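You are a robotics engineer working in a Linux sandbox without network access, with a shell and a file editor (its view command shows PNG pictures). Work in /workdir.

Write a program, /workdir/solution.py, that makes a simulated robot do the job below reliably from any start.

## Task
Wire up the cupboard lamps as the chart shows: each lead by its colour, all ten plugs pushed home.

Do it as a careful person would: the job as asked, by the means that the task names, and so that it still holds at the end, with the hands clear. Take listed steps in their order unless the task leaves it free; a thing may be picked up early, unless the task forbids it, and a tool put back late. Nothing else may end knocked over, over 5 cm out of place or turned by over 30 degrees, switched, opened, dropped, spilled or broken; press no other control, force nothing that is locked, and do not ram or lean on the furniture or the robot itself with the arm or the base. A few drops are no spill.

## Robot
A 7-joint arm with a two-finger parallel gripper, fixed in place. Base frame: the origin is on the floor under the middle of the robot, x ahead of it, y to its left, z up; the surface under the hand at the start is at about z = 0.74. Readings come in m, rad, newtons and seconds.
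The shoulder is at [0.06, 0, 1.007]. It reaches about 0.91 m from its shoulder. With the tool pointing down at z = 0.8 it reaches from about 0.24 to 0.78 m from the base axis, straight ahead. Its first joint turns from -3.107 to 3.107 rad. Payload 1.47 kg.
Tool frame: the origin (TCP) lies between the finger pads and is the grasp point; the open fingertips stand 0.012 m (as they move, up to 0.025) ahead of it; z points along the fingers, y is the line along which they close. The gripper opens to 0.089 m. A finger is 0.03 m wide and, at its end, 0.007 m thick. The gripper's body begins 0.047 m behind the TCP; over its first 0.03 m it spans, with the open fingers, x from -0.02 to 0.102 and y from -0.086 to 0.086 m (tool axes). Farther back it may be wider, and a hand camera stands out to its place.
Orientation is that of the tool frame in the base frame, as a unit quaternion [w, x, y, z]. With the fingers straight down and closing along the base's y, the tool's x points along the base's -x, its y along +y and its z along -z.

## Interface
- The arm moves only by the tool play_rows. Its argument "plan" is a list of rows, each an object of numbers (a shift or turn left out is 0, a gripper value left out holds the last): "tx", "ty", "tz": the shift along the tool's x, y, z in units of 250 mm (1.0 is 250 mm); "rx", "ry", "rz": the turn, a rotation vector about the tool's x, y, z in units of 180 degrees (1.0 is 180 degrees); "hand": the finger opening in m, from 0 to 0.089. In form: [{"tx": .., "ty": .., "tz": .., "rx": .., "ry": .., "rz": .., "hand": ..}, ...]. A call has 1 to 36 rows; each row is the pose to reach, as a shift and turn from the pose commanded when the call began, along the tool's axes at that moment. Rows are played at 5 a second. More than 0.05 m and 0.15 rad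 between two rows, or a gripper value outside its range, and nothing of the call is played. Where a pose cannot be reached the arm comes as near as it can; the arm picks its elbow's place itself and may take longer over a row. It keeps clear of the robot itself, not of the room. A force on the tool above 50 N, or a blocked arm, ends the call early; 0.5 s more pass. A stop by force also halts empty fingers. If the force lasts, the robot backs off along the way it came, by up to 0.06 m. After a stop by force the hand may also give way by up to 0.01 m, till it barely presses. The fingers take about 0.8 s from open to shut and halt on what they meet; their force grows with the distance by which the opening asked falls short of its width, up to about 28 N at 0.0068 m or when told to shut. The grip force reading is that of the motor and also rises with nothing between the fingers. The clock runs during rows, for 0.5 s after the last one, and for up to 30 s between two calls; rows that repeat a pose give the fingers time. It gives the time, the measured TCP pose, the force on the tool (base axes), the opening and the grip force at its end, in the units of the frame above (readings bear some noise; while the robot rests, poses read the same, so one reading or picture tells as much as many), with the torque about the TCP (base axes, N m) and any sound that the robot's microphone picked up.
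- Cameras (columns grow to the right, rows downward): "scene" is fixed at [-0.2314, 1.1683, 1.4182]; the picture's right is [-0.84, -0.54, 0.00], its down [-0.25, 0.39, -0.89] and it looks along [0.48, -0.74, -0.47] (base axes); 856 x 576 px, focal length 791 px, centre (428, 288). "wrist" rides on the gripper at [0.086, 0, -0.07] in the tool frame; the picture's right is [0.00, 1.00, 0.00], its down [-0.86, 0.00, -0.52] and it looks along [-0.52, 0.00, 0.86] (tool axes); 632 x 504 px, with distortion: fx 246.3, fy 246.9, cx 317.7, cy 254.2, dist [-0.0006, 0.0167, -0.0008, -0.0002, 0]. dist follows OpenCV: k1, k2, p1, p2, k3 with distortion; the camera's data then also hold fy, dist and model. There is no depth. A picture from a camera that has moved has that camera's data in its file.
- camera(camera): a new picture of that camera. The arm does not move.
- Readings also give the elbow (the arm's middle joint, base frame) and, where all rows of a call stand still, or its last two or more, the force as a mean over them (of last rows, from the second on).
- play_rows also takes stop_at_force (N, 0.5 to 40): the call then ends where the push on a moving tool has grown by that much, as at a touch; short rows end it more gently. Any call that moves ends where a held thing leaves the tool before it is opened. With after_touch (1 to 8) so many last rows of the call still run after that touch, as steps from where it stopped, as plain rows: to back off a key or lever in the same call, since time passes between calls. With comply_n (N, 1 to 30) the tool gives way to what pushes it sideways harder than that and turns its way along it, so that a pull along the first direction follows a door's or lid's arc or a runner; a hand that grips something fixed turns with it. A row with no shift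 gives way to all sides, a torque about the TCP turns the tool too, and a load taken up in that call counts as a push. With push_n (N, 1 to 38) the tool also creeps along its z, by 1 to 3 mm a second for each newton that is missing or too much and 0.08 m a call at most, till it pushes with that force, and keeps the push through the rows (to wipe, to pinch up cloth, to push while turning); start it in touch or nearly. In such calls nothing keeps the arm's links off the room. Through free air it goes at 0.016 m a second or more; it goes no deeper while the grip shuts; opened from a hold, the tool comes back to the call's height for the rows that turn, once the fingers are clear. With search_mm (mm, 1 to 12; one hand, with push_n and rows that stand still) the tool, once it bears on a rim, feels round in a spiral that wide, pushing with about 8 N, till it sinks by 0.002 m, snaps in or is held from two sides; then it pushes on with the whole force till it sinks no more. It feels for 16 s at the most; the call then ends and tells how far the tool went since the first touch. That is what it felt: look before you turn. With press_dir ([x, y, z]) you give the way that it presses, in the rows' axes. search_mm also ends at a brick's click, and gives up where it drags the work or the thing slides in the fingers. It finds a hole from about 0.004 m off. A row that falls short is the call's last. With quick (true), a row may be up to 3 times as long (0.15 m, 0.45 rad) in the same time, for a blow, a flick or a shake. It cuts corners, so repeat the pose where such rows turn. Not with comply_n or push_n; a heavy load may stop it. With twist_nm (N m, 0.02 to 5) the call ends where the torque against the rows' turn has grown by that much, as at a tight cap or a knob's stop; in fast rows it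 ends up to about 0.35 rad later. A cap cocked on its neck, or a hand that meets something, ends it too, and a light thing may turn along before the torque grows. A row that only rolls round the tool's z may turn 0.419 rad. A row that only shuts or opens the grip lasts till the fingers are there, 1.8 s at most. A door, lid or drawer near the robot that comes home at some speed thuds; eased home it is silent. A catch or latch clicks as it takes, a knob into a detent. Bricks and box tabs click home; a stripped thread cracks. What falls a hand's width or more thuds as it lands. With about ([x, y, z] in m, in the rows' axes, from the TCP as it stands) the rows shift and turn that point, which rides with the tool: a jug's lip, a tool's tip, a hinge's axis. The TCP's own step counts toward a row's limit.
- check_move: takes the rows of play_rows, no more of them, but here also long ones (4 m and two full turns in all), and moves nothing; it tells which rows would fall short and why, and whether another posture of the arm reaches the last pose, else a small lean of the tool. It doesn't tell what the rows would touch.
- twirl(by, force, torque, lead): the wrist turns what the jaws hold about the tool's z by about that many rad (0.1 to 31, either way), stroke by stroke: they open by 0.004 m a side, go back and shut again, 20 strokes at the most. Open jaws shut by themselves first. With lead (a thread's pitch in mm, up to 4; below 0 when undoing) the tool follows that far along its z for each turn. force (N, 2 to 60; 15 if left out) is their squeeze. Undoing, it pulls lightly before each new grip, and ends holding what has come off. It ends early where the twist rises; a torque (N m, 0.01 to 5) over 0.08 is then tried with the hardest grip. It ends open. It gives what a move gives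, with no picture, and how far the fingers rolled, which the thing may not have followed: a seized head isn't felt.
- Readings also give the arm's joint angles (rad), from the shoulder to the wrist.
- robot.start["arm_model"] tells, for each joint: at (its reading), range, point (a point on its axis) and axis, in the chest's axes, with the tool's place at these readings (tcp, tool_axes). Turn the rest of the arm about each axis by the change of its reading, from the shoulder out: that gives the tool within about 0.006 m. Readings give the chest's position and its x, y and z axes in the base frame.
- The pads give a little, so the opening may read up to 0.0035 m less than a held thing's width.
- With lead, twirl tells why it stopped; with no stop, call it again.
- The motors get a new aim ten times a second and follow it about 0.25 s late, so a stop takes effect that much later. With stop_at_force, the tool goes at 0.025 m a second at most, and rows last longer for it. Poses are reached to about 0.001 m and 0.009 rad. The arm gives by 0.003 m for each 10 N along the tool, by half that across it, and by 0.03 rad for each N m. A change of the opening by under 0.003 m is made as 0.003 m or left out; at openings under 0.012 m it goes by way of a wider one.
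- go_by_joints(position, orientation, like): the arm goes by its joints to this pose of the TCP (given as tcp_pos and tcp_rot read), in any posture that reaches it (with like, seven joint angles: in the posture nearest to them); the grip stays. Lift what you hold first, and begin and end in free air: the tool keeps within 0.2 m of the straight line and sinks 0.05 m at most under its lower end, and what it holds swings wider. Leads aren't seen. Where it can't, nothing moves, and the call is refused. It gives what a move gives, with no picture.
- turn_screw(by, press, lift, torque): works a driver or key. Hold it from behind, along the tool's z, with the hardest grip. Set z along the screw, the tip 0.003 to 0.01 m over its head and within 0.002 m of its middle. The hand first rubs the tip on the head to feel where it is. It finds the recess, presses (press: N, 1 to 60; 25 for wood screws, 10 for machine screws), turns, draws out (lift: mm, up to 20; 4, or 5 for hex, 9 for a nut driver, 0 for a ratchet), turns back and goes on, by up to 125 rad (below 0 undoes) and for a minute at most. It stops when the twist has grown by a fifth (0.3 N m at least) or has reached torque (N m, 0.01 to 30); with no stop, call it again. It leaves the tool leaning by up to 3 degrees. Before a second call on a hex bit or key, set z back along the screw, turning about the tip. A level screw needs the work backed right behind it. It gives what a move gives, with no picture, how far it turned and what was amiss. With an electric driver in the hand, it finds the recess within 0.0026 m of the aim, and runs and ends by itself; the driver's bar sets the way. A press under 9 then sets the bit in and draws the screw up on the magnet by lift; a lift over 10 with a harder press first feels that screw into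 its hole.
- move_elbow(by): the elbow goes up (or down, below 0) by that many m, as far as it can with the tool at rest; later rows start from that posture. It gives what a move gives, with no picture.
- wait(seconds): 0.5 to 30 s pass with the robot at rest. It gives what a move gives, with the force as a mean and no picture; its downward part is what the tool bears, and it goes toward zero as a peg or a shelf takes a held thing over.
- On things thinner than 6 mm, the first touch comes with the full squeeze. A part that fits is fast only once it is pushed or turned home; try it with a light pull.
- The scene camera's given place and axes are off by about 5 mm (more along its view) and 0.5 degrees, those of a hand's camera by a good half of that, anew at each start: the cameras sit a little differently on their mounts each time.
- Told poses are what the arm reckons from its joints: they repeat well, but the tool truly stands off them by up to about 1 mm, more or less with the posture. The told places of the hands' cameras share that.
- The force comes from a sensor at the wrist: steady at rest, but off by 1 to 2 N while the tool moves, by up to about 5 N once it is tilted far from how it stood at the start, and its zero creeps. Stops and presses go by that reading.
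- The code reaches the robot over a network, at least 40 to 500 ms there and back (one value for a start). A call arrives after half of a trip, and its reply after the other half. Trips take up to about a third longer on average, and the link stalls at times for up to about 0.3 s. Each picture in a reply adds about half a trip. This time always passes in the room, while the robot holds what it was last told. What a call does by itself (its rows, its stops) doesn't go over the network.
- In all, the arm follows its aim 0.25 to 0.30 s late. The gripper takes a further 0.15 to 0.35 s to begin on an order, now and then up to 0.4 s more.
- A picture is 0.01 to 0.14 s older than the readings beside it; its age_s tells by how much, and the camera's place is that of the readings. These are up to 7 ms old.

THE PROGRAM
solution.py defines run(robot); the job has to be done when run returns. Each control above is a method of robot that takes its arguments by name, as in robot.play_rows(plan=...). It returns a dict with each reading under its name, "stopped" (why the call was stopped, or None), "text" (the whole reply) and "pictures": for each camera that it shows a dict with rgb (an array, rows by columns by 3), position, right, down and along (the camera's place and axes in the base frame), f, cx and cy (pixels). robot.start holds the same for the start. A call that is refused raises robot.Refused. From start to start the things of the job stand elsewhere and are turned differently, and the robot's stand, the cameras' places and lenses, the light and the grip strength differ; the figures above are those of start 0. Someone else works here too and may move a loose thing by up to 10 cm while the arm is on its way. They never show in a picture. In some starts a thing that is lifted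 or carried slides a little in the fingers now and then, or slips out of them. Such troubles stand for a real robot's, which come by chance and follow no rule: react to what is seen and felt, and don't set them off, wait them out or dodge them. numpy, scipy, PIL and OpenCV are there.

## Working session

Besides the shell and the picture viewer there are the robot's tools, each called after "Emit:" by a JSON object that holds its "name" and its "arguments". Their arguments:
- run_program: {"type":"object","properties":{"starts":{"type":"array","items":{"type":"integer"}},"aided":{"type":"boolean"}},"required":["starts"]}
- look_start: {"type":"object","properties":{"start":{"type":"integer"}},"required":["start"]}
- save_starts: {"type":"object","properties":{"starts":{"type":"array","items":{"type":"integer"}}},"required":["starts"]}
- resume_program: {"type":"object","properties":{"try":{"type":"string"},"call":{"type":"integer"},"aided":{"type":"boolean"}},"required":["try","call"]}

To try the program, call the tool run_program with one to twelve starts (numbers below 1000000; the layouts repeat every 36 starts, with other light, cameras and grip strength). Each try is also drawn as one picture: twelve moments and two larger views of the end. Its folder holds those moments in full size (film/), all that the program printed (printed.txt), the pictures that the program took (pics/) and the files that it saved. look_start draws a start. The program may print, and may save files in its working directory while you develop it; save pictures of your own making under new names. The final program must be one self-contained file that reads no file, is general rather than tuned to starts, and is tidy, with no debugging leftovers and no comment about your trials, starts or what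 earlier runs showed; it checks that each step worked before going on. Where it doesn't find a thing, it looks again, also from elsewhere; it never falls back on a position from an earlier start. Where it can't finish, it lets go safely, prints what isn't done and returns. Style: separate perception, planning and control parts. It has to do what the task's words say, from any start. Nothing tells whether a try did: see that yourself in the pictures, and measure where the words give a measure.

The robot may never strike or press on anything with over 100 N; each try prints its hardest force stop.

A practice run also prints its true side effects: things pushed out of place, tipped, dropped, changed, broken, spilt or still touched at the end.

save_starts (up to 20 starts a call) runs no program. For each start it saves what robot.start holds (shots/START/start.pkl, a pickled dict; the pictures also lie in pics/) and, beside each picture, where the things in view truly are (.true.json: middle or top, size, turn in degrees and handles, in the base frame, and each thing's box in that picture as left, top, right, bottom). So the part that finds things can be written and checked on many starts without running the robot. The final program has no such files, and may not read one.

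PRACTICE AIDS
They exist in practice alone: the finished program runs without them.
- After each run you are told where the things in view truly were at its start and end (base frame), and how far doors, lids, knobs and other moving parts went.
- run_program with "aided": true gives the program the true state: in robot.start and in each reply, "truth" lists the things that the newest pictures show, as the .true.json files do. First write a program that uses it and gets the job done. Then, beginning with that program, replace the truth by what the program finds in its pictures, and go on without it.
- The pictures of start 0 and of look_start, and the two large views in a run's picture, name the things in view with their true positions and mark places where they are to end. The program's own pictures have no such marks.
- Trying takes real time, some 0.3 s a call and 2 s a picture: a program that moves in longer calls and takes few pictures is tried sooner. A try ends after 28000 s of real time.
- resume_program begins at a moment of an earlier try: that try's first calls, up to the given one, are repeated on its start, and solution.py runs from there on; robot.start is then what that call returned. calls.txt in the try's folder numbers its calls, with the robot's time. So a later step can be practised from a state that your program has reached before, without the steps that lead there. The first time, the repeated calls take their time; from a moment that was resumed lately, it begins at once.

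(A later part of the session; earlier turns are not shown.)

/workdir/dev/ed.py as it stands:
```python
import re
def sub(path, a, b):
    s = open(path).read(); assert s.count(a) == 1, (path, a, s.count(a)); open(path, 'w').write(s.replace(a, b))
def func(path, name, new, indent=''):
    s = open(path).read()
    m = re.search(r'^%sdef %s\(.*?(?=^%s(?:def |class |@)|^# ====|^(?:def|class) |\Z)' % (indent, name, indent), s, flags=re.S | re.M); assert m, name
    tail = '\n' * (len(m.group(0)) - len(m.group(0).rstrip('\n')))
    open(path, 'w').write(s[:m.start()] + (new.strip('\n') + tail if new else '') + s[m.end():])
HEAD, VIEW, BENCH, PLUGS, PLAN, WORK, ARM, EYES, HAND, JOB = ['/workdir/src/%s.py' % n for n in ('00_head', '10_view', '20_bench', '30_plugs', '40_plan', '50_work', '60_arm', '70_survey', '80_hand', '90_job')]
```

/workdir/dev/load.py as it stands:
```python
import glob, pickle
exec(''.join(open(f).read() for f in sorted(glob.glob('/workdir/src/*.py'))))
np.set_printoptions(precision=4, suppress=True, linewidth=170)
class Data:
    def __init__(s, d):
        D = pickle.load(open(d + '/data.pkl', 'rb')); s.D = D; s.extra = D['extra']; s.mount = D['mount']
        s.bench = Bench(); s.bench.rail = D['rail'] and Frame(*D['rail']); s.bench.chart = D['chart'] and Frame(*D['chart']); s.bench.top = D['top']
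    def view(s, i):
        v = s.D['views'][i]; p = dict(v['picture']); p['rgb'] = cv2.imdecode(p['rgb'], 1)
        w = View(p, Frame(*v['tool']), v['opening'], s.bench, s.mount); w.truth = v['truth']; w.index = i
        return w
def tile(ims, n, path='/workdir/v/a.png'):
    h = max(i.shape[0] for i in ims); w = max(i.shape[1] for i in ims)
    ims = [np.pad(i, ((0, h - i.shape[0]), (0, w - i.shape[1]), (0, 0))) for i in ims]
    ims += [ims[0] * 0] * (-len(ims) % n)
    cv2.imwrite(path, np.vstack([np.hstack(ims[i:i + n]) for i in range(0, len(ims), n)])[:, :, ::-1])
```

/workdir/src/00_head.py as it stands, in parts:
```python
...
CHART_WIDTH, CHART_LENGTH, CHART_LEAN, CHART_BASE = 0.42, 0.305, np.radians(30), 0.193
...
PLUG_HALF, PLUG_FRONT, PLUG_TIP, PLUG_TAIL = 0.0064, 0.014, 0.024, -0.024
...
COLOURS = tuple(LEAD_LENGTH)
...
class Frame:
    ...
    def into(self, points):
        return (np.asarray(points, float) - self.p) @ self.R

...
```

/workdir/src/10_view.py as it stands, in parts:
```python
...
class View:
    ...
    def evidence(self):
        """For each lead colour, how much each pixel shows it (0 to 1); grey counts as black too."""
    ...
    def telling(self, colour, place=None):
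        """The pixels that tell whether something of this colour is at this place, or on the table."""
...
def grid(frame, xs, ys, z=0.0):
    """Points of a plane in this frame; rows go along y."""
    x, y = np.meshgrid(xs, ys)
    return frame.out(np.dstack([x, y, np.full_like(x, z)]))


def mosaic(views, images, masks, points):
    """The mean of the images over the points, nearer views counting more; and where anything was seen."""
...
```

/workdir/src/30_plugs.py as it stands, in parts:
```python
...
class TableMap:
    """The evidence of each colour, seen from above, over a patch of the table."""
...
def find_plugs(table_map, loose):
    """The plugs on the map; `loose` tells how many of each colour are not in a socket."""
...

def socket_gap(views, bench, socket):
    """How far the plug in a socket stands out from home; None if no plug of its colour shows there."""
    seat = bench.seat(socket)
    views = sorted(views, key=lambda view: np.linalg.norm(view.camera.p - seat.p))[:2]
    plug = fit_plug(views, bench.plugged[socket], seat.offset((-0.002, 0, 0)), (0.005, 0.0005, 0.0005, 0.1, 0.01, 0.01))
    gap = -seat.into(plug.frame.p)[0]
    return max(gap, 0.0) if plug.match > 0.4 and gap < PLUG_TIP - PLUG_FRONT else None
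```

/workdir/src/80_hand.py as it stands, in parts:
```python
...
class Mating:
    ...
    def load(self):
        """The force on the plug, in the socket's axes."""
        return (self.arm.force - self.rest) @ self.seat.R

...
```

View /workdir/v/a.png

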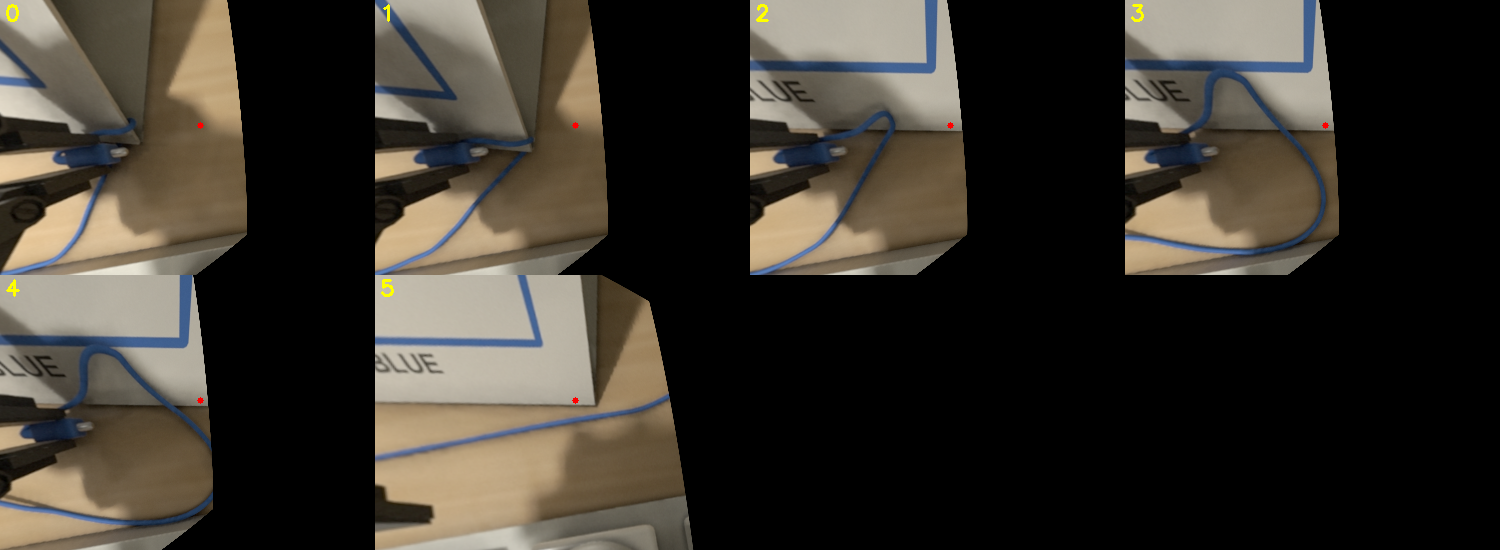

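```bash
cd /workdir; python3 - <<'E'
exec(open('dev/ed.py').read())
sub(PLUGS, '''def socket_gap(''', '''def find_catch(views, chart, colour):
    """Where a cord runs in under the chart's foot, to come out at its side (along the foot); None if none does."""
    images, masks = [view.evidence[colour] for view in views], [view.telling(colour) for view in views]

    def cord_on(xs, ys):
        points = grid(chart, xs, ys, 0.003)
        return chart.into(points[mosaic(views, images, masks, points)[0][..., 0] > 0.4])

    half = CHART_WIDTH / 2
    for side in (-1, 1):
        beside = cord_on(side * (half + np.array([0.014, 0.016, 0.018])), np.arange(-0.06, CHART_BASE, 0.001))
        before = cord_on(side * np.arange(0.0, half, 0.001), [-0.014, -0.012])
        if len(beside) > 3 and len(before) > 3:
            a, b = before[np.argmax(side * before[:, 0])], np.median(beside, axis=0)
            crossing = a[0] + (b[0] - a[0]) * a[1] / min(a[1] - b[1], -1e-6)
            if side * crossing < half - 0.003:
                return crossing
    return None


def socket_gap(''')
E
cat > dev/ca0.py <<'E'
exec(open('/workdir/dev/load.py').read())
import sys,re
for run in sorted(sum([glob.glob('/workdir/runs/%s_*/data.pkl'%r) for r in sys.argv[1:]],[])):
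    d=Data(run[:-9]); b=d.bench
    idx=[i for i,v in enumerate(d.D['views']) if abs(b.rail.into(v['picture']['position'])[2]-0.3)<0.08 and b.rail.into(v['picture']['position'])[1]>0.0]
    runs_=[]
    for i in idx:
        if runs_ and runs_[-1][-1]==i-1: runs_[-1].append(i)
        else: runs_.append([i])
    r=[x for x in runs_ if len(x)>=4]
    if not r: print(run,runs_); continue
    r=r[-1]
    if '017' in run: n=len(d.D['views']); r=list(range(n-8,n-4)) if 'start5' in run else list(range(11,18))
    for rr in ([r[-4:]] if '017' not in run else [r[k:k+4] for k in range(len(r)-3)]):
        vs=[d.view(i) for i in rr]
        (l,f),(rt,bk)=b.top
        m=TableMap(vs,b.rail,(l,rt),(0,bk),PLUG_HALF)
        print(run[14:-9], rr, [np.round(b.rail.into(v.camera.p),2).tolist() for v in vs][::3], {c:find_catch(vs,b.chart,c) for c in COLOURS if find_catch(vs,b.chart,c)}, [(np.round(b.chart.into(p.frame.p)[:2],3).tolist(),round(p.match,2)) for p in find_plugs(m,Counter(blue=2))])
E
python3 dev/ca0.py 014 015 017 | cut -c1-230
```

```text
014_start0 [81, 82, 83, 84] [[0.64, 0.15, 0.3], [-0.02, 0.15, 0.3]] {} [([0.276, -0.027], 0.92)]
014_start1 [81, 82, 83, 84] [[0.64, 0.15, 0.3], [-0.02, 0.15, 0.3]] {} [([-0.195, -0.043], 0.93), ([0.345, -0.081], 0.88)]
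014_start2 [170, 171, 172, 173] [[-0.02, 0.15, 0.3], [0.64, 0.15, 0.3]] {} [([-0.27, -0.101], 0.93), ([0.262, 0.001], 0.86)]
014_start3 [81, 82, 83, 84] [[0.64, 0.15, 0.3], [-0.02, 0.15, 0.3]] {} [([-0.173, -0.106], 0.93), ([0.371, -0.101], 0.93)]
014_start4 [81, 82, 83, 84] [[0.64, 0.15, 0.31], [-0.02, 0.15, 0.31]] {} [([-0.238, -0.114], 0.94), ([0.297, -0.028], 0.94)]
014_start6 [109, 110, 111, 112] [[0.64, 0.16, 0.3], [-0.02, 0.16, 0.3]] {} [([-0.368, -0.071], 0.9), ([0.174, -0.06], 0.85)]
014_start7 [179, 180, 181, 182] [[0.7, 0.15, 0.3], [0.04, 0.15, 0.3]] {} [([-0.324, -0.008], 0.93), ([0.211, -0.087], 0.88)]
014_start8 [81, 82, 83, 84] [[0.64, 0.15, 0.3], [-0.02, 0.15, 0.29]] {} [([0.323, -0.08], 0.94), ([-0.22, -0.042], 0.9)]
015_start10 [81, 82, 83, 84] [[0.64, 0.15, 0.3], [-0.02, 0.15, 0.3]] {} [([-0.238, -0.112], 0.92), ([0.301, -0.059], 0.83)]
015_start12 [81, 82, 83, 84] [[0.64, 0.14, 0.3], [-0.02, 0.14, 0.3]] {} [([-0.304, -0.036], 0.94), ([0.23, -0.13], 0.93)]
015_start13 [81, 82, 83, 84] [[0.64, 0.15, 0.3], [-0.02, 0.15, 0.3]] {} [([0.378, -0.02], 0.94), ([-0.161, -0.087], 0.91)]
015_start7 [81, 82, 83, 84] [[0.64, 0.15, 0.3], [-0.02, 0.15, 0.3]] {} [([-0.328, -0.01], 0.93), ([0.209, -0.084], 0.91)]
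015_start9 [81, 82, 83, 84] [[0.64, 0.15, 0.3], [-0.02, 0.15, 0.3]] {} [([0.431, -0.008], 0.94), ([-0.109, -0.063], 0.9)]
017_start24 [11, 12, 13, 14] [[0.32, 0.06, 0.4], [0.2, 0.15, 0.3]] {'black': np.float64(-0.20054545454545453), 'grey': np.float64(-0.20054545454545453), 'blue': np.float64(-0.19688235294117645)} [([-0.254, 0.042], 0.92), ([0.263, 
017_start24 [12, 13, 14, 15] [[0.08, 0.06, 0.4], [0.42, 0.15, 0.3]] {'black': np.float64(-0.20054545454545453), 'grey': np.float64(-0.20054545454545453), 'blue': np.float64(-0.19688235294117645)} [([0.263, -0.096], 0.95), ([-0.254
017_start24 [13, 14, 15, 16] [[-0.02, 0.15, 0.3], [0.64, 0.15, 0.3]] {'black': np.float64(-0.20099999999999996), 'grey': np.float64(-0.20099999999999996), 'blue': np.float64(-0.19699999999999998)} [([0.263, -0.096], 0.94), ([-0.25
017_start24 [14, 15, 16, 17] [[0.2, 0.15, 0.3], [0.61, 0.11, 0.18]] {} [([0.264, -0.097], 0.96), ([-0.254, 0.042], 0.95)]
017_start32 [11, 12, 13, 14] [[0.32, 0.06, 0.39], [0.42, 0.15, 0.29]] {'black': np.float64(0.14117647058823535), 'grey': np.float64(0.141043795620438), 'blue': np.float64(0.13927272727272716)} [([0.401, 0.1], 0.87), ([-0.107, -0.0
017_start32 [12, 13, 14, 15] [[0.56, 0.06, 0.39], [0.2, 0.15, 0.29]] {'black': np.float64(0.1420866141732284), 'grey': np.float64(0.141043795620438), 'blue': np.float64(0.13845454545454544)} [([-0.107, -0.082], 0.93), ([0.401, 0.1
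017_start32 [13, 14, 15, 16] [[0.64, 0.15, 0.29], [-0.02, 0.15, 0.29]] {'black': np.float64(0.15697142857142848), 'blue': np.float64(0.13845454545454544)} [([-0.106, -0.082], 0.94)]
017_start32 [14, 15, 16, 17] [[0.42, 0.15, 0.29], [0.38, -0.05, 0.21]] {'black': np.float64(0.15338461538461529), 'grey': np.float64(0.1393333333333333), 'blue': np.float64(0.1387058823529411)} [([-0.106, -0.082], 0.94), ([0.401, 
017_start5 [13, 14, 15, 16] [[0.64, 0.15, 0.3], [-0.0, 0.13, 0.32]] {'black': np.float64(0.17993877551020404), 'grey': np.float64(0.18401298701298696), 'blue': np.float64(0.17955555555555552)} [([-0.198, -0.127], 0.92), ([0.314, 0
```

```bash
cd /workdir && cat build.sh && wc -l src/*.py && cat src/00_head.py src/10_view.py
```

```text
#!/bin/bash
# usage: ./build.sh [extra dev files...]
cd /workdir && cat src/*.py "$@" > solution.py && python3 -c "import ast;ast.parse(open('solution.py').read())" && wc -l solution.py
  195 src/00_head.py
  200 src/10_view.py
  164 src/20_bench.py
  220 src/30_plugs.py
  146 src/40_plan.py
  255 src/50_work.py
  118 src/60_arm.py
  161 src/70_survey.py
  199 src/80_hand.py
  176 src/90_job.py
 1834 total
"""Wire up the cupboard lamps: read the chart, then plug in both ends of the five leads.

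Perception finds the rail, its sockets, the chart and the plugs in wrist pictures.
Planning chooses viewpoints, grasps, the order of work and where loose ends are laid.
Control moves the arm, checks each step and repeats what did not work.
"""
from collections import Counter
from dataclasses import dataclass
from functools import cached_property, lru_cache
from itertools import product

import cv2
import numpy as np
from scipy.ndimage import label, maximum_filter
from scipy.optimize import least_squares, linear_sum_assignment
from scipy.spatial.transform import Rotation

# ======================================================================================
# Dimensions of the kit (m) and geometry
# ======================================================================================

TABLE_Z = 0.74
UP = np.array([0.0, 0.0, 1.0])

# Rail frame: the origin is on the table under the first socket; x runs along the rail to the
# lamps, y into the sockets, z up.
SOCKETS = {"power unit OUT": 0.0, "dimmer IN": 0.085, "dimmer OUT": 0.135, "splitter IN": 0.22,
           "splitter A": 0.265, "splitter B": 0.30, "splitter C": 0.335,
           "sink lamp": 0.44, "rack lamp": 0.54, "coffee lamp": 0.64}
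SOCKET_HEIGHT = 0.036
RAIL_SPAN, RAIL_DEPTH, RAIL_HEIGHT, CLAMP = (-0.114, 0.706), (-0.003, 0.089), 0.018, 0.022
UNIT_DEPTH = 0.072
UNITS = ((-0.085, 0.026, 0.058), (0.065, 0.155, 0.058), (0.2, 0.361, 0.058),  # from, to, top
         (0.404, 0.476, 0.065), (0.504, 0.576, 0.065), (0.604, 0.676, 0.065))

CHART_WIDTH, CHART_LENGTH, CHART_LEAN, CHART_BASE = 0.42, 0.305, np.radians(30), 0.193

# Plug frame: the origin is in the middle of the square body; x points to the barrel's tip.
PLUG_HALF, PLUG_FRONT, PLUG_TIP, PLUG_TAIL = 0.0064, 0.014, 0.024, -0.024
LEAD_LENGTH = {"black": 0.204, "grey": 0.204, "red": 0.224, "yellow": 0.375, "blue": 0.545}
COLOURS = tuple(LEAD_LENGTH)
OPENING = 0.022  # of the empty hand


def unit(v):
    return v / np.linalg.norm(v, axis=-1, keepdims=True)


def ramp(x, low, high):
    return np.clip((x - low) / (high - low), 0.0, 1.0)


def wrap(angle):
    return (angle + np.pi) % (2 * np.pi) - np.pi


def turn(rotvec):
    return cv2.Rodrigues(np.array(rotvec, float))[0]


def turn_between(a, b):
    """The rotation vector, in the axes of a, that takes orientation a to b."""
    return Rotation.from_matrix(a.T @ b).as_rotvec()


def between(x, low, high):
    return (x >= low) & (x <= high)


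def heading(direction):
    return np.arctan2(direction[1], direction[0])


@dataclass
class Frame:
    """A place p with axes R (as columns)."""
    p: np.ndarray
    R: np.ndarray

    def __matmul__(self, other):
        return Frame(self.out(other.p), self.R @ other.R)

    def inverse(self):
        return Frame(-self.p @ self.R, self.R.T)

    def out(self, points):
        return np.asarray(points, float) @ self.R.T + self.p

    def into(self, points):
        return (np.asarray(points, float) - self.p) @ self.R

    def shifted(self, by):
        return Frame(self.p + by, self.R)

    def offset(self, shift=(0, 0, 0), rotvec=(0, 0, 0)):
        """This frame, shifted and turned along its own axes."""
        return self @ Frame(np.array(shift, float), turn(rotvec))


def level_frame(x, y, z, yaw):
    return Frame(np.array([x, y, z], float), turn([0, 0, yaw]))


@dataclass
class Box:
    frame: Frame
    low: tuple
    high: tuple

    def distance(self, points):
        """Signed distance of points from the box."""
        local = self.frame.into(points)
        gap = np.maximum(self.low - local, local - self.high)
        return np.linalg.norm(np.maximum(gap, 0), axis=-1) + np.minimum(gap.max(axis=-1), 0)

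    def corners(self):
        return self.frame.out(list(product(*zip(self.low, self.high))))

    def hit(self, origin, rays):
        """How far each ray goes till it meets the box (inf for a miss)."""
        start = self.frame.into(origin)
        near, far = 0.0, np.inf
        for axis in range(3):
            slope = rays @ self.frame.R[:, axis].astype(np.float32) + 1e-9
            a = float(self.low[axis] - start[axis]) / slope
            b = float(self.high[axis] - start[axis]) / slope
            near, far = np.maximum(near, np.minimum(a, b)), np.minimum(far, np.maximum(a, b))
        return np.where(near < far, near, np.inf)


def plug_box(frame):
    return Box(frame, (PLUG_TAIL, -PLUG_HALF, -PLUG_HALF), (PLUG_FRONT + 0.006, PLUG_HALF, PLUG_HALF))


def fingertip_z(opening):
    """How far the fingertips stand ahead of the TCP: the fingers swing on parallel links."""
    return np.sqrt(0.055 ** 2 - (opening / 2 - 0.009) ** 2) - 0.030


def hand_parts(opening):
    """The gripper as convex parts, each given by the corners of its two end faces (tool frame)."""
    def slab(z, half_x, y_low, y_high, x=0.0):
        return [(x - half_x, y_low, z), (x + half_x, y_low, z), (x + half_x, y_high, z), (x - half_x, y_high, z)]

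    y, tip = opening / 2, fingertip_z(opening)
    sections = [slab(tip, 0.015, y, y + 0.007), slab(tip - 0.036, 0.016, y, y + 0.014),
                slab(tip - 0.058, 0.017, y, y + 0.035), slab(-0.09, 0.018, 0.01, 0.062)]
    finger = [np.array(a + b) for a, b in zip(sections, sections[1:])]
    body = [slab(-0.047, 0.022, -0.035, 0.035), slab(-0.075, 0.038, -0.052, 0.052), slab(-0.30, 0.06, -0.055, 0.055)]
    camera = slab(-0.05, 0.02, -0.022, 0.022, 0.085) + slab(-0.10, 0.025, -0.022, 0.022, 0.085)
    return (finger + [part * [1, -1, 1] for part in finger]
            + [np.array(a + b) for a, b in zip(body, body[1:])] + [np.array(camera)])


class Bench:
    """What stands still: the rail, the table top and the chart, as far as they are known."""

    def __init__(self):
        self.rail = None
        self.chart = None  # level frame at the middle of the chart's foot, axes like the rail's
        self.top = ((RAIL_SPAN[0] - 0.2, -0.2), (RAIL_SPAN[1] + 0.15, 0.3))  # table, in the rail frame
        self.plugged = {}  # socket: colour of the plug in it

    def rail_boxes(self):
        if self.rail is None:
            return []
        (x0, x1), (y0, y1) = RAIL_SPAN, RAIL_DEPTH
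        return ([Box(self.rail, (x0, y0, 0), (x1, y1, RAIL_HEIGHT)),
                 Box(self.rail, (x0 - CLAMP, 0.027, 0), (x1 + CLAMP, 0.06, RAIL_HEIGHT + 0.003))]
                + [Box(self.rail, (a, 0, 0), (b, UNIT_DEPTH, top)) for a, b, top in UNITS])

    def chart_sheet(self):
        """The chart's face: x to the right, y up the sheet, z out of it."""
        return self.chart.offset(rotvec=(np.pi / 2 - CHART_LEAN, 0, 0))

    def chart_boxes(self):
        if self.chart is None:
            return []
        half = CHART_WIDTH / 2 + 0.005
        return [Box(self.chart_sheet(), (-half, 0, -0.03), (half, CHART_LENGTH + 0.005, 0.006)),
                Box(self.chart, (-half, 0, 0), (half, CHART_BASE, 0.01))]

    def boxes(self):
        return self.rail_boxes() + self.chart_boxes() + [plug_box(self.seat(socket)) for socket in self.plugged]

    def table_margin(self, points):
        """How far points lie inside the table's edges."""
        local = self.rail.into(points)[..., :2]
        return np.minimum(local - self.top[0], self.top[1] - local).min(axis=-1)

    def seat(self, socket):
        """The frame of a plug that is home in this socket."""
        return self.rail.offset((SOCKETS[socket], -PLUG_FRONT, SOCKET_HEIGHT), (0, 0, np.pi / 2))


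# ======================================================================================
# Perception: pictures
# ======================================================================================

@lru_cache(maxsize=4)
def pixel_rays(shape, focal, centre, dist):
    """The unit ray of each pixel, in the camera's axes."""
    matrix = np.array([[focal[0], 0, centre[0]], [0, focal[1], centre[1]], [0, 0, 1]])
    pixels = np.indices(shape)[::-1].reshape(2, -1).T.astype(np.float32)
    flat = cv2.undistortPoints(pixels[:, None], matrix, np.array(dist))[:, 0]
    return unit(np.c_[flat, np.ones(len(flat))]).reshape(*shape, 3).astype(np.float32)


def blur(image, sigma):
    return cv2.GaussianBlur(np.asarray(image, np.float32), (0, 0), sigma)


def local_mean(image, weight, sigma, default):
    """A wide weighted blur, which tends to the default where there is no weight."""
    size = image.shape[1::-1]
    weight = weight.astype(np.float32)[..., None]
    stack = cv2.resize(np.dstack([image * weight, weight]), None, fx=0.25, fy=0.25, interpolation=cv2.INTER_AREA)
    stack = blur(stack, sigma / 4)
    mean = (stack[..., :-1] + 0.01 * default) / (stack[..., -1:] + 0.01)
    return cv2.resize(mean.astype(np.float32), size)


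class View:
    """One wrist picture, with its camera and what its pixels show.

    `mount` is how the camera truly sits relative to its told place: a shift and a turn.
    """

    def __init__(self, picture, tool, opening, bench, mount):
        self.picture, self.tool, self.opening, self.bench = picture, tool, opening, bench
        self.rgb = np.asarray(picture["rgb"])
        self.shape = self.rgb.shape[:2]
        axes = np.array([picture["right"], picture["down"], picture["along"]], float).T
        self.told = Frame(np.array(picture["position"], float), Rotation.from_matrix(axes).as_matrix())
        self.camera = self.told.offset(mount[:3], mount[3:])
        self.focal = (float(picture["f"]), float(picture.get("fy", picture["f"])))
        self.centre = (float(picture["cx"]), float(picture["cy"]))
        self.dist = tuple(float(k) for k in picture.get("dist", np.zeros(5)))

    def renewed(self, mount):
        """The same picture, read with what is now known of the camera and the bench."""
        return View(self.picture, self.tool, self.opening, self.bench, mount)

    def project(self, points, camera=None):
        local = (camera or self.camera).into(points)
        depth = np.maximum(local[..., 2], 1e-3)
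        x, y = np.clip(local[..., 0] / depth, -4, 4), np.clip(local[..., 1] / depth, -4, 4)
        k1, k2, p1, p2, k3 = self.dist
        r2 = x * x + y * y
        gain = 1 + r2 * (k1 + r2 * (k2 + r2 * k3))
        bent = [x * gain + 2 * p1 * x * y + p2 * (r2 + 2 * x * x), y * gain + p1 * (r2 + 2 * y * y) + 2 * p2 * x * y]
        return np.stack(bent, axis=-1) * self.focal + self.centre

    def sample(self, image, points):
        """The image's values where a 2-D array of points shows; 0 outside the picture."""
        pixels = self.project(points).astype(np.float32)
        return cv2.remap(np.asarray(image, np.float32), pixels[..., 0], pixels[..., 1], cv2.INTER_LINEAR)

    def outline(self, parts, margin):
        """Mask of convex parts, widened by a margin in pixels."""
        mask = np.zeros(self.shape, np.uint8)
        for part in parts:
            if self.camera.into(part)[:, 2].max() > 0.02:
                cv2.fillConvexPoly(mask, cv2.convexHull(np.round(self.project(part)).astype(np.int32)), 1)
        return cv2.dilate(mask, np.ones((2 * margin + 1,) * 2, np.uint8)) > 0

    @cached_property
    def rays(self):
        return pixel_rays(self.shape, self.focal, self.centre, self.dist) @ self.camera.R.T.astype(np.float32)

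    @cached_property
    def open_sight(self):
        """The pixels that the gripper doesn't cover."""
        parts = hand_parts(self.opening)
        fingers = self.outline([self.tool.out(part) for part in parts[:6]], 6)
        palm_row = self.project(self.tool.out([0.024, 0, -0.047]))[1]
        fingers[int(min(palm_row, 0.84 * self.shape[0])):] = True
        return ~fingers

    @cached_property
    def rail_range(self):
        """For each pixel, how far away the rail or a unit on it is."""
        return self._range(self.bench.rail_boxes())

    @cached_property
    def chart_range(self):
        return self._range(self.bench.chart_boxes())

    def _range(self, boxes):
        coarse = np.ascontiguousarray(self.rays[::2, ::2])
        nearest = np.full(coarse.shape[:2], np.inf, np.float32)
        for box in boxes:
            nearest = np.minimum(nearest, box.hit(self.camera.p, coarse))
        nearest = cv2.erode(np.minimum(nearest, 9).astype(np.float32), np.ones((3, 3), np.uint8))
        return nearest.repeat(2, 0).repeat(2, 1)[:self.shape[0], :self.shape[1]]

    @cached_property
    def over_table(self):
        """The pixels in open sight whose rays end on the table top, unless something stands on it."""
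        reach = (self.camera.p[2] - TABLE_Z) / np.maximum(-self.rays[..., 2], 0.02)
        if self.bench.rail is None:
            inside = reach < 0.7
        else:
            inside = self.bench.table_margin(self.camera.p + self.rays * reach[..., None]) > 0.003
        return inside & self.open_sight & (self.chart_range > 5)

    @cached_property
    def on_table(self):
        return self.over_table & (self.rail_range > 5)

    @cached_property
    def tones(self):
        """Per pixel: log red over green, log green over blue, log brightness."""
        level = np.log(blur(self.rgb, 0.7) + 6)
        return np.dstack([level[..., 0] - level[..., 1], level[..., 1] - level[..., 2], level[..., 1]])

    @cached_property
    def wood(self):
        """The tones of the bare table near each pixel, with its light, shade and sheen."""
        region = self.on_table if self.on_table.sum() > 2000 else self.open_sight
        warmth = self.tones[..., 0] + self.tones[..., 1]
        low, high = np.percentile(warmth[region], [40, 90])
        usual = np.median(self.tones[region & (warmth >= low) & (warmth <= high)], axis=0)
        off = self.tones - usual
        bare = region & (warmth > 0.55 * (usual[0] + usual[1])) & (off[..., 0] < 0.15) & (off[..., 1] < 0.2)
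        bare = cv2.erode(bare.astype(np.uint8), np.ones((3, 3), np.uint8))
        return local_mean(self.tones, bare, 12, usual)

    @cached_property
    def relative(self):
        return self.tones - self.wood

    @cached_property
    def paleness(self):
        """0 for wood, about 1 for anything white, grey or black."""
        return -(self.relative[..., 0] + self.relative[..., 1]) / np.clip(self.wood[..., 0] + self.wood[..., 1], 0.3, 0.62)

    @cached_property
    def darkness(self):
        """How much darker each pixel is than its surroundings, for things no wider than a plug."""
        size = 2 * int(0.013 * self.focal[0] / max(self.camera.p[2] - TABLE_Z, 0.1)) + 1
        level = np.ascontiguousarray(self.tones[..., 2])
        return cv2.morphologyEx(level, cv2.MORPH_BLACKHAT, cv2.getStructuringElement(cv2.MORPH_ELLIPSE, (size, size)))

    @cached_property
    def evidence(self):
        """For each lead colour, how much each pixel shows it (0 to 1); grey counts as black too."""
        red_green, green_blue = self.relative[..., 0], self.relative[..., 1]
        blue = ramp(-(self.tones[..., 0] + self.tones[..., 1]) - 0.4 * (red_green + green_blue), 0.45, 0.85)
        red = ramp(red_green - 0.3 * np.maximum(green_blue, 0), 0.1, 0.36)
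        yellow = ramp(green_blue - np.abs(red_green), 0.14, 0.46)
        plain = (1 - blue) * (1 - red) * (1 - yellow)
        grey = ramp(self.paleness, 0.25, 0.7) * plain
        black = np.maximum(grey, ramp(self.darkness, 0.35, 0.8) * plain)
        return {"red": red, "yellow": yellow, "blue": blue, "black": black, "grey": grey}

    def telling(self, colour, place=None):
        """The pixels that tell whether something of this colour is at this place, or on the table."""
        if colour in ("black", "grey"):
            mask = self.on_table
        else:
            distance = 5 if place is None else np.linalg.norm(place - self.camera.p)
            mask = self.open_sight & (self.rail_range > distance) & (self.chart_range > 5)
        seats = [self.bench.seat(socket) for socket in self.bench.plugged]
        others = [plug_box(seat).corners() for seat in seats if place is None or np.linalg.norm(seat.p - place) > 0.015]
        return mask & ~self.outline(others, 2)


def grid(frame, xs, ys, z=0.0):
    """Points of a plane in this frame; rows go along y."""
    x, y = np.meshgrid(xs, ys)
    return frame.out(np.dstack([x, y, np.full_like(x, z)]))


def mosaic(views, images, masks, points):
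    """The mean of the images over the points, nearer views counting more; and where anything was seen."""
    total = weights = 0.0
    for view, image, mask in zip(views, images, masks):
        weight = (view.sample(mask, points) > 0.99) / np.linalg.norm(points - view.camera.p, axis=-1) ** 6
        values = view.sample(image, points).reshape(*weight.shape, -1)
        total, weights = total + values * weight[..., None], weights + weight
    return (total / np.maximum(weights, 1e-9)[..., None]).astype(np.float32), weights > 0


def peak(scores):
    """Row and column of the highest score, to a fraction of a pixel."""
    index = np.unravel_index(scores.argmax(), scores.shape)
    place = np.array(index, float)
    for axis, line in enumerate((scores[:, index[1]], scores[index[0]])):
        i = index[axis]
        if 0 < i < len(line) - 1:
            place[axis] += 0.5 * (line[i - 1] - line[i + 1]) / min(line[i - 1] - 2 * line[i] + line[i + 1], -1e-9)
    return place
```

```bash
cd /workdir && cat src/90_job.py
```

```text
# ======================================================================================
# Control: the job
# ======================================================================================

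class Job:
    """Looks over the bench, does the next thing that is needed, and so on till all is wired."""

    MOST_STEPS, MOST_KNOCKS = 32, 3
    PATIENCE = 4  # setbacks with one lead before the others get their turn
    PROUD = 0.003  # a plug that stands out farther than this is surely not home

    def __init__(self, robot):
        self.arm = Arm(robot)
        self.eyes = Eyes(self.arm)
        self.hand = Hand(self.eyes)
        self.bench, self.kinematics = self.eyes.bench, self.arm.kinematics
        self.wiring = {}
        self.home = set()  # the sockets whose plugs have been pushed home
        self.front = None  # the latest map of the table in front of the rail
        self.at_work = []  # the leads that the present step is about
        self.setbacks = Counter()  # for each lead
        self.in_a_row = 0  # setbacks since the last step that worked
        self.misses = []  # the plugs, as they lay, that could not be taken to a socket

    def run(self):
        try:
            self.eyes.survey()
            self.wiring = self.eyes.read_chart()
            self.work()
        except Setback as setback:
            print(f"Stopping: {setback}.")
        self.eyes.withdraw()
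        undone = [socket for socket in SOCKETS if socket not in self.home]
        print(f"Not done: no plug is home in {', '.join(undone)}." if undone else "All ten plugs are home.")

    def work(self):
        for _ in range(self.MOST_STEPS):
            try:
                if not self.step():
                    return
                self.in_a_row = 0
            except Setback as setback:
                print(f"Setback with {', '.join(self.at_work)}: {setback}.")
                self.setbacks.update(self.at_work)
                self.in_a_row += 1
                self.hand.free_itself()
            if self.arm.knocks >= self.MOST_KNOCKS:
                raise Setback("the arm keeps meeting something that it does not see")

    def leads_to_do(self):
        """The leads that are not done yet; one that keeps giving trouble waits for the others."""
        rounds = {colour: self.setbacks[colour] // self.PATIENCE
                  for colour in COLOURS if not self.home.issuperset(self.wiring[colour])}
        return [colour for colour in rounds if rounds[colour] == min(rounds.values())]

    def step(self):
        """Look, and do the next thing; tells whether there was anything to do."""
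        shift = (0.0, 0.06, -0.06)[self.in_a_row % 3]
        self.at_work = self.leads_to_do()
        self.front = self.eyes.map_front(shift)
        gaps = self.check_sockets()
        self.at_work = self.leads_to_do()
        if not self.at_work:
            return False
        plugged = self.bench.plugged
        begun = sorted((socket for socket in plugged if plugged[socket] in self.at_work), key=self.home.__contains__)
        if begun and begun[0] not in self.home:
            self.at_work = [plugged[begun[0]]]
            mend = self.unplug if self.in_a_row % 4 == 3 else self.press_home
            mend(begun[0], gaps[begun[0]])
            return True
        chooser, plug = self.find_next(shift, look_behind=len(begun) < len(self.at_work))
        if plug is not None:
            self.plug_in(chooser, plug)
        elif begun and self.in_a_row:
            self.at_work = [plugged[begun[0]]]
            self.unplug(begun[0], gaps[begun[0]])
        else:
            raise Setback("no plug that can be taken is in sight")
        return True

    def check_sockets(self):
        """See that the plugs are still in their sockets; returns how far each stands out."""
        gaps = {socket: socket_gap(self.front.views, self.bench, socket) for socket in self.bench.plugged}
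        for socket, gap in gaps.items():
            if gap is None or gap > self.PROUD or socket not in self.home:
                gap = gaps[socket] = self.eyes.inspect_socket(socket)
            if gap is None:
                del self.bench.plugged[socket]
            if gap is None or gap > self.PROUD:
                self.home.discard(socket)
        return gaps

    def times_missed(self, plug):
        return sum(miss.colour == plug.colour and np.linalg.norm(miss.frame.p - plug.frame.p) < 0.02 for miss in self.misses)

    def find_next(self, shift, look_behind):
        """The plug to take next (or None) with the chooser that picked it."""
        def choose(table_map, most_misses):
            candidates = [plug for plug in plugs if plug.colour in self.at_work and self.times_missed(plug) <= most_misses]
            chooser = Chooser(self.kinematics, self.bench, self.wiring, self.front, plugs)
            return chooser, chooser.choose(candidates, table_map.taken(), self.times_missed)

        loose = Counter(COLOURS * 2) - Counter(self.bench.plugged.values())
        plugs = find_plugs(self.front, loose)
        chooser, plug = choose(self.front, 2)
        if plug is None and look_behind:
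            back = self.eyes.map_back(shift)
            plugs += find_plugs(back, loose - Counter(plug.colour for plug in plugs))
            return choose(back, np.inf)
        return chooser, plug

    def plug_in(self, chooser, plug):
        """Take a loose plug to its socket and insert it; one that won't go in is put down, to be taken afresh."""
        hand = self.hand
        self.at_work = [plug.colour]
        self.misses.append(plug)
        hand.grip(hand.approach(plug, chooser.plugs, chooser.free_sockets(plug.colour)))
        hand.lift()
        route = chooser.route(plug, self.arm.aim, hand.held)
        if route is None:
            raise Setback("there is no way to the socket with this grip")
        hand.carry(*route.wary, careful=True)
        hand.carry(*route.free)
        self.misses.pop()
        self.bench.plugged[route.socket] = plug.colour
        outcome = hand.insert(route.seat)
        if outcome == "out":
            self.park(route.socket)
            raise Setback(f"the plug did not find the hole of {route.socket}")
        hand.let_go()
        if outcome == "stuck":
            raise Setback(f"the plug did not go all the way into {route.socket}")
        self.home.add(route.socket)

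    def park(self, socket):
        """Lay the held plug down near the socket that it has come out of."""
        taken = self.front.taken(but=self.bench.plugged.pop(socket))
        self.hand.put_down(plan_parking(self.kinematics, self.bench, socket, self.hand.held, taken))

    def regrip(self, socket, gap):
        """Grip the plug that is in a socket."""
        plan = plan_regrip(self.kinematics, self.bench, socket, gap)
        if plan is None or not self.eyes.travel(plan[0].hover()):
            raise Setback(f"the plug in {socket} is out of reach")
        return self.hand.grip_in_socket(*plan)

    def press_home(self, socket, gap):
        """Push home a plug that is part way in."""
        mating = self.regrip(socket, gap)
        snapped = mating.push_home()
        firm = -mating.load()[0] > 25
        mating.relax()
        self.hand.let_go()
        if not snapped:
            gap = self.eyes.inspect_socket(socket)
            if not firm or gap is None or gap > 0.002:
                raise Setback(f"the plug in {socket} did not go home")
        self.home.add(socket)

    def unplug(self, socket, gap):
        """Take a plug out again, so that its lead can be laid afresh."""
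        mating = self.regrip(socket, gap)
        self.home.discard(socket)
        self.misses = [miss for miss in self.misses if miss.colour != self.bench.plugged[socket]]
        came_out = mating.pull(Mating.MOST_PUSH)
        mating.relax()
        if not came_out:
            self.hand.let_go()
            raise Setback(f"the plug in {socket} did not come out")
        self.hand.back_off(mating.seat)
        self.park(socket)


def run(robot):
    Job(robot).run()
```

```bash
cd /workdir && cat src/80_hand.py
```

```text
# ======================================================================================
# Control: handling plugs
# ======================================================================================

class Mating:
    """Pushes a held plug into a socket or pulls it out, in small steps that keep it free of side loads.

    The arm bends sideways under a push, which would jam the barrel in its hole.
    """

    MOST_PUSH = 40.0  # N
    GIVE = np.array([0.0006, 0.00025, 0.00025])  # m for each newton, along and across the socket
    STRIDE = np.array([0.0015, 0.001, 0.001])
    ENGAGED = 0.0025  # a barrel that is this deep has passed the socket's mouth

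    def __init__(self, arm, seat, held):
        self.arm, self.seat, self.held = arm, seat, held
        self.rest, self.snaps = arm.force, arm.snaps

    def depth(self):
        """How far the barrel's tip is beyond the socket's face."""
        return self.seat.into(self.arm.pose.out(self.held.p))[0] + PLUG_TIP - PLUG_FRONT

    def load(self):
        """The force on the plug, in the socket's axes."""
        return (self.arm.force - self.rest) @ self.seat.R

    def steer(self, push):
        """One step towards pushing with this force, straight and square."""
        arm = self.arm
        shift = np.clip(self.GIVE * (self.load() + [push, 0, 0]), -self.STRIDE, self.STRIDE)
        tilt = turn_between(arm.pose.R, self.seat.R @ self.held.R.T)
        tip = self.held.out([PLUG_TIP, 0, 0])
        arm.nudge(arm.aim.offset(tip, 0.6 * tilt).offset(-tip).shifted(self.seat.R @ shift))
        if not arm.holding():
            raise Setback("the plug slipped out of the fingers at its socket")

    def enter(self):
        """Press lightly, so that the socket's mouth leads the barrel in; tells whether it did."""
        stalls = 0
        for _ in range(14):
            before = self.depth()
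            self.steer(7.0)
            stalls = stalls + 1 if self.depth() < before + 0.0002 else 0
            if self.depth() > self.ENGAGED or stalls == 4:
                break
        return self.depth() > self.ENGAGED

    def push_home(self):
        """Push ever harder till the plug snaps in, then on to its stop; tells whether it snapped."""
        for _ in range(32):
            if self.arm.snaps > self.snaps:
                firm = min(max(6.0 - self.load()[0], 18.0), self.MOST_PUSH + 2)
                for _ in range(4):
                    self.steer(firm)
                return True
            push, depth = -self.load()[0], self.depth()
            if push > self.MOST_PUSH or depth > 0.0135 or (push > 18 and depth < self.ENGAGED):
                break
            self.steer(self.MOST_PUSH + 3)
        return False

    def pull(self, most):
        """Pull with up to this force; tells whether the plug came out."""
        self.relax()
        for _ in range(36):
            self.steer(-most - 2)
            if self.depth() < -0.001:
                return True
            if self.load()[0] > most:
                break
        return False

    def relax(self):
        """Take the load off the plug."""
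        if np.linalg.norm(self.load()) > 2.5:
            self.arm.move(self.arm.pose, speed=0.02, free=False)
        for _ in range(4):
            if np.linalg.norm(self.load()) > 2.5:
                self.steer(0.0)
        self.arm.aim = self.arm.pose


class Hand:
    """Takes, carries, inserts and lets go of one plug at a time."""

    SNAG = 12.0  # N; more than this on the way means that the cord is caught

    def __init__(self, eyes):
        self.eyes, self.arm, self.bench = eyes, eyes.arm, eyes.bench
        self.held = None  # the held plug's frame in the tool frame
        self.trail = []  # the tool poses that it has come through since it was gripped

    def approach(self, plug, others, sockets):
        """Look at a lying plug from close by and from just above; returns its grasp."""
        arm, eyes = self.arm, self.eyes
        yaw = heading(plug.frame.R[:, 0])
        view = eyes.look(plug.frame.p + UP * 0.17, plug.frame.p, [yaw, yaw + 0.3, yaw - 0.3])
        views, taken = [view] if view else [], np.zeros((0, 3))
        for hovering in (False, True):
            if views:
                plug = self._recognise(views, plug)
                taken = TableMap(views[:1], plug.frame, (-0.04, 0.03), (-0.03, 0.03), -0.004).taken()
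            grasp = plan_grasp(arm.kinematics, self.bench, plug.frame, taken, others, sockets)
            if grasp is None:
                raise Setback(f"there is no room to take the {plug.colour} plug")
            if hovering:
                return grasp
            if not eyes.travel(grasp.hover()):
                raise Setback(f"the {plug.colour} plug is out of reach")
            views.append(eyes.snap())

    @staticmethod
    def _recognise(views, plug):
        found = identify_plug(views, plug.colour, plug.frame)
        latest = agreement(views[-1:], found.colour, found.frame)
        if found.colour != plug.colour or found.match < 0.55 or latest < 0.45:
            raise Setback(f"the {plug.colour} plug is not where it was")
        return found

    def grip(self, grasp):
        """Come down round a plug from its hovering pose and close the fingers."""
        arm = self.arm
        arm.move(grasp.hover(), grasp.tool.offset((0, 0, -0.025)), speed=0.08)
        arm.move(grasp.tool, speed=0.015, stop_at_force=5, free=False)
        if np.linalg.norm(arm.pose.p - grasp.tool.p) > 0.004:
            raise Setback("the fingers met something above the plug")
        along, _, down = arm.pose.into(grasp.tool.out(grasp.held.p))
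        self.held, self.trail = Frame(np.array([along, 0.0, down]), grasp.held.R), [arm.aim]
        arm.grip(0.0)
        if not arm.holding():
            raise Setback("the fingers did not close on the plug")

    def grip_in_socket(self, grasp, seat):
        """Grip a plug that is in its socket, without straining it; returns its mating."""
        mating = Mating(self.arm, seat, grasp.held)
        self.grip(grasp)
        mating.relax()
        return mating

    def carry(self, *poses, careful=False):
        """Move the held plug through tool poses; a careful move stops if the cord catches."""
        for pose in poses:
            options = {"stop_at_force": self.SNAG} if careful else {"gently": True}
            arrived = self.arm.move(pose, speed=0.1, turn_rate=0.5, **options)
            if not self.arm.holding():
                raise Setback("the plug slipped out of the fingers")
            if not arrived:
                raise Setback("the lead could not be moved on")
            self.trail.append(pose)

    def lift(self):
        self.carry(self.arm.aim.offset((0, 0, -HOVER)), careful=True)

    def insert(self, seat):
        """Bring the plug into its socket; tells whether it is "home", "stuck" on the way in, or still "out"."""
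        mouth = before_seat(seat, self.held, 0.0125, 0.0)
        self.carry(before_seat(seat, self.held, height=0.0), careful=True)
        self.arm.move(mouth, speed=0.01, stop_at_force=6)
        mating = Mating(self.arm, seat, self.held)
        for searching in (False, True):
            if searching:
                self.arm.move(mouth, speed=0.01, stop_at_force=6)
                self.arm.feel_for_hole(seat.R[:, 0])
            if (searching or mating.enter()) and mating.push_home():
                mating.relax()
                return "home"
            if not mating.pull(6.0):
                mating.relax()
                return "stuck"
        self.back_off(seat)
        return "out"

    def back_off(self, seat):
        self.arm.move(before_seat(seat, self.held, STANDOFF + 0.006, 0.0), speed=0.025, stop_at_force=self.SNAG)

    def let_go(self):
        """Open the fingers and draw them back."""
        self.arm.grip(OPENING)
        self.arm.move(self.arm.aim.offset((0, 0, -HOVER)), speed=0.08)
        self.held, self.trail = None, []

    def put_down(self, tool):
        """Lower the held plug to this tool pose, or till it bears on something, and let go."""
        self.arm.move(raised(tool, self.arm.aim.p[2]), speed=0.1, stop_at_force=self.SNAG)
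        self.arm.move(tool.shifted(UP * 0.0005), speed=0.025, stop_at_force=4, free=False)
        self.let_go()

    def free_itself(self):
        """After a setback: take a held plug back the way it came, and leave the hand open and clear."""
        if self.held is not None and self.arm.holding():
            for pose in self.trail[:0:-1]:
                if not self.arm.move(pose, speed=0.1, turn_rate=0.5, stop_at_force=self.SNAG):
                    break
            self.put_down(self.trail[0])
        elif self.held is not None or self.arm.aim.p[2] < TABLE_Z + 0.07:
            self.let_go()
```

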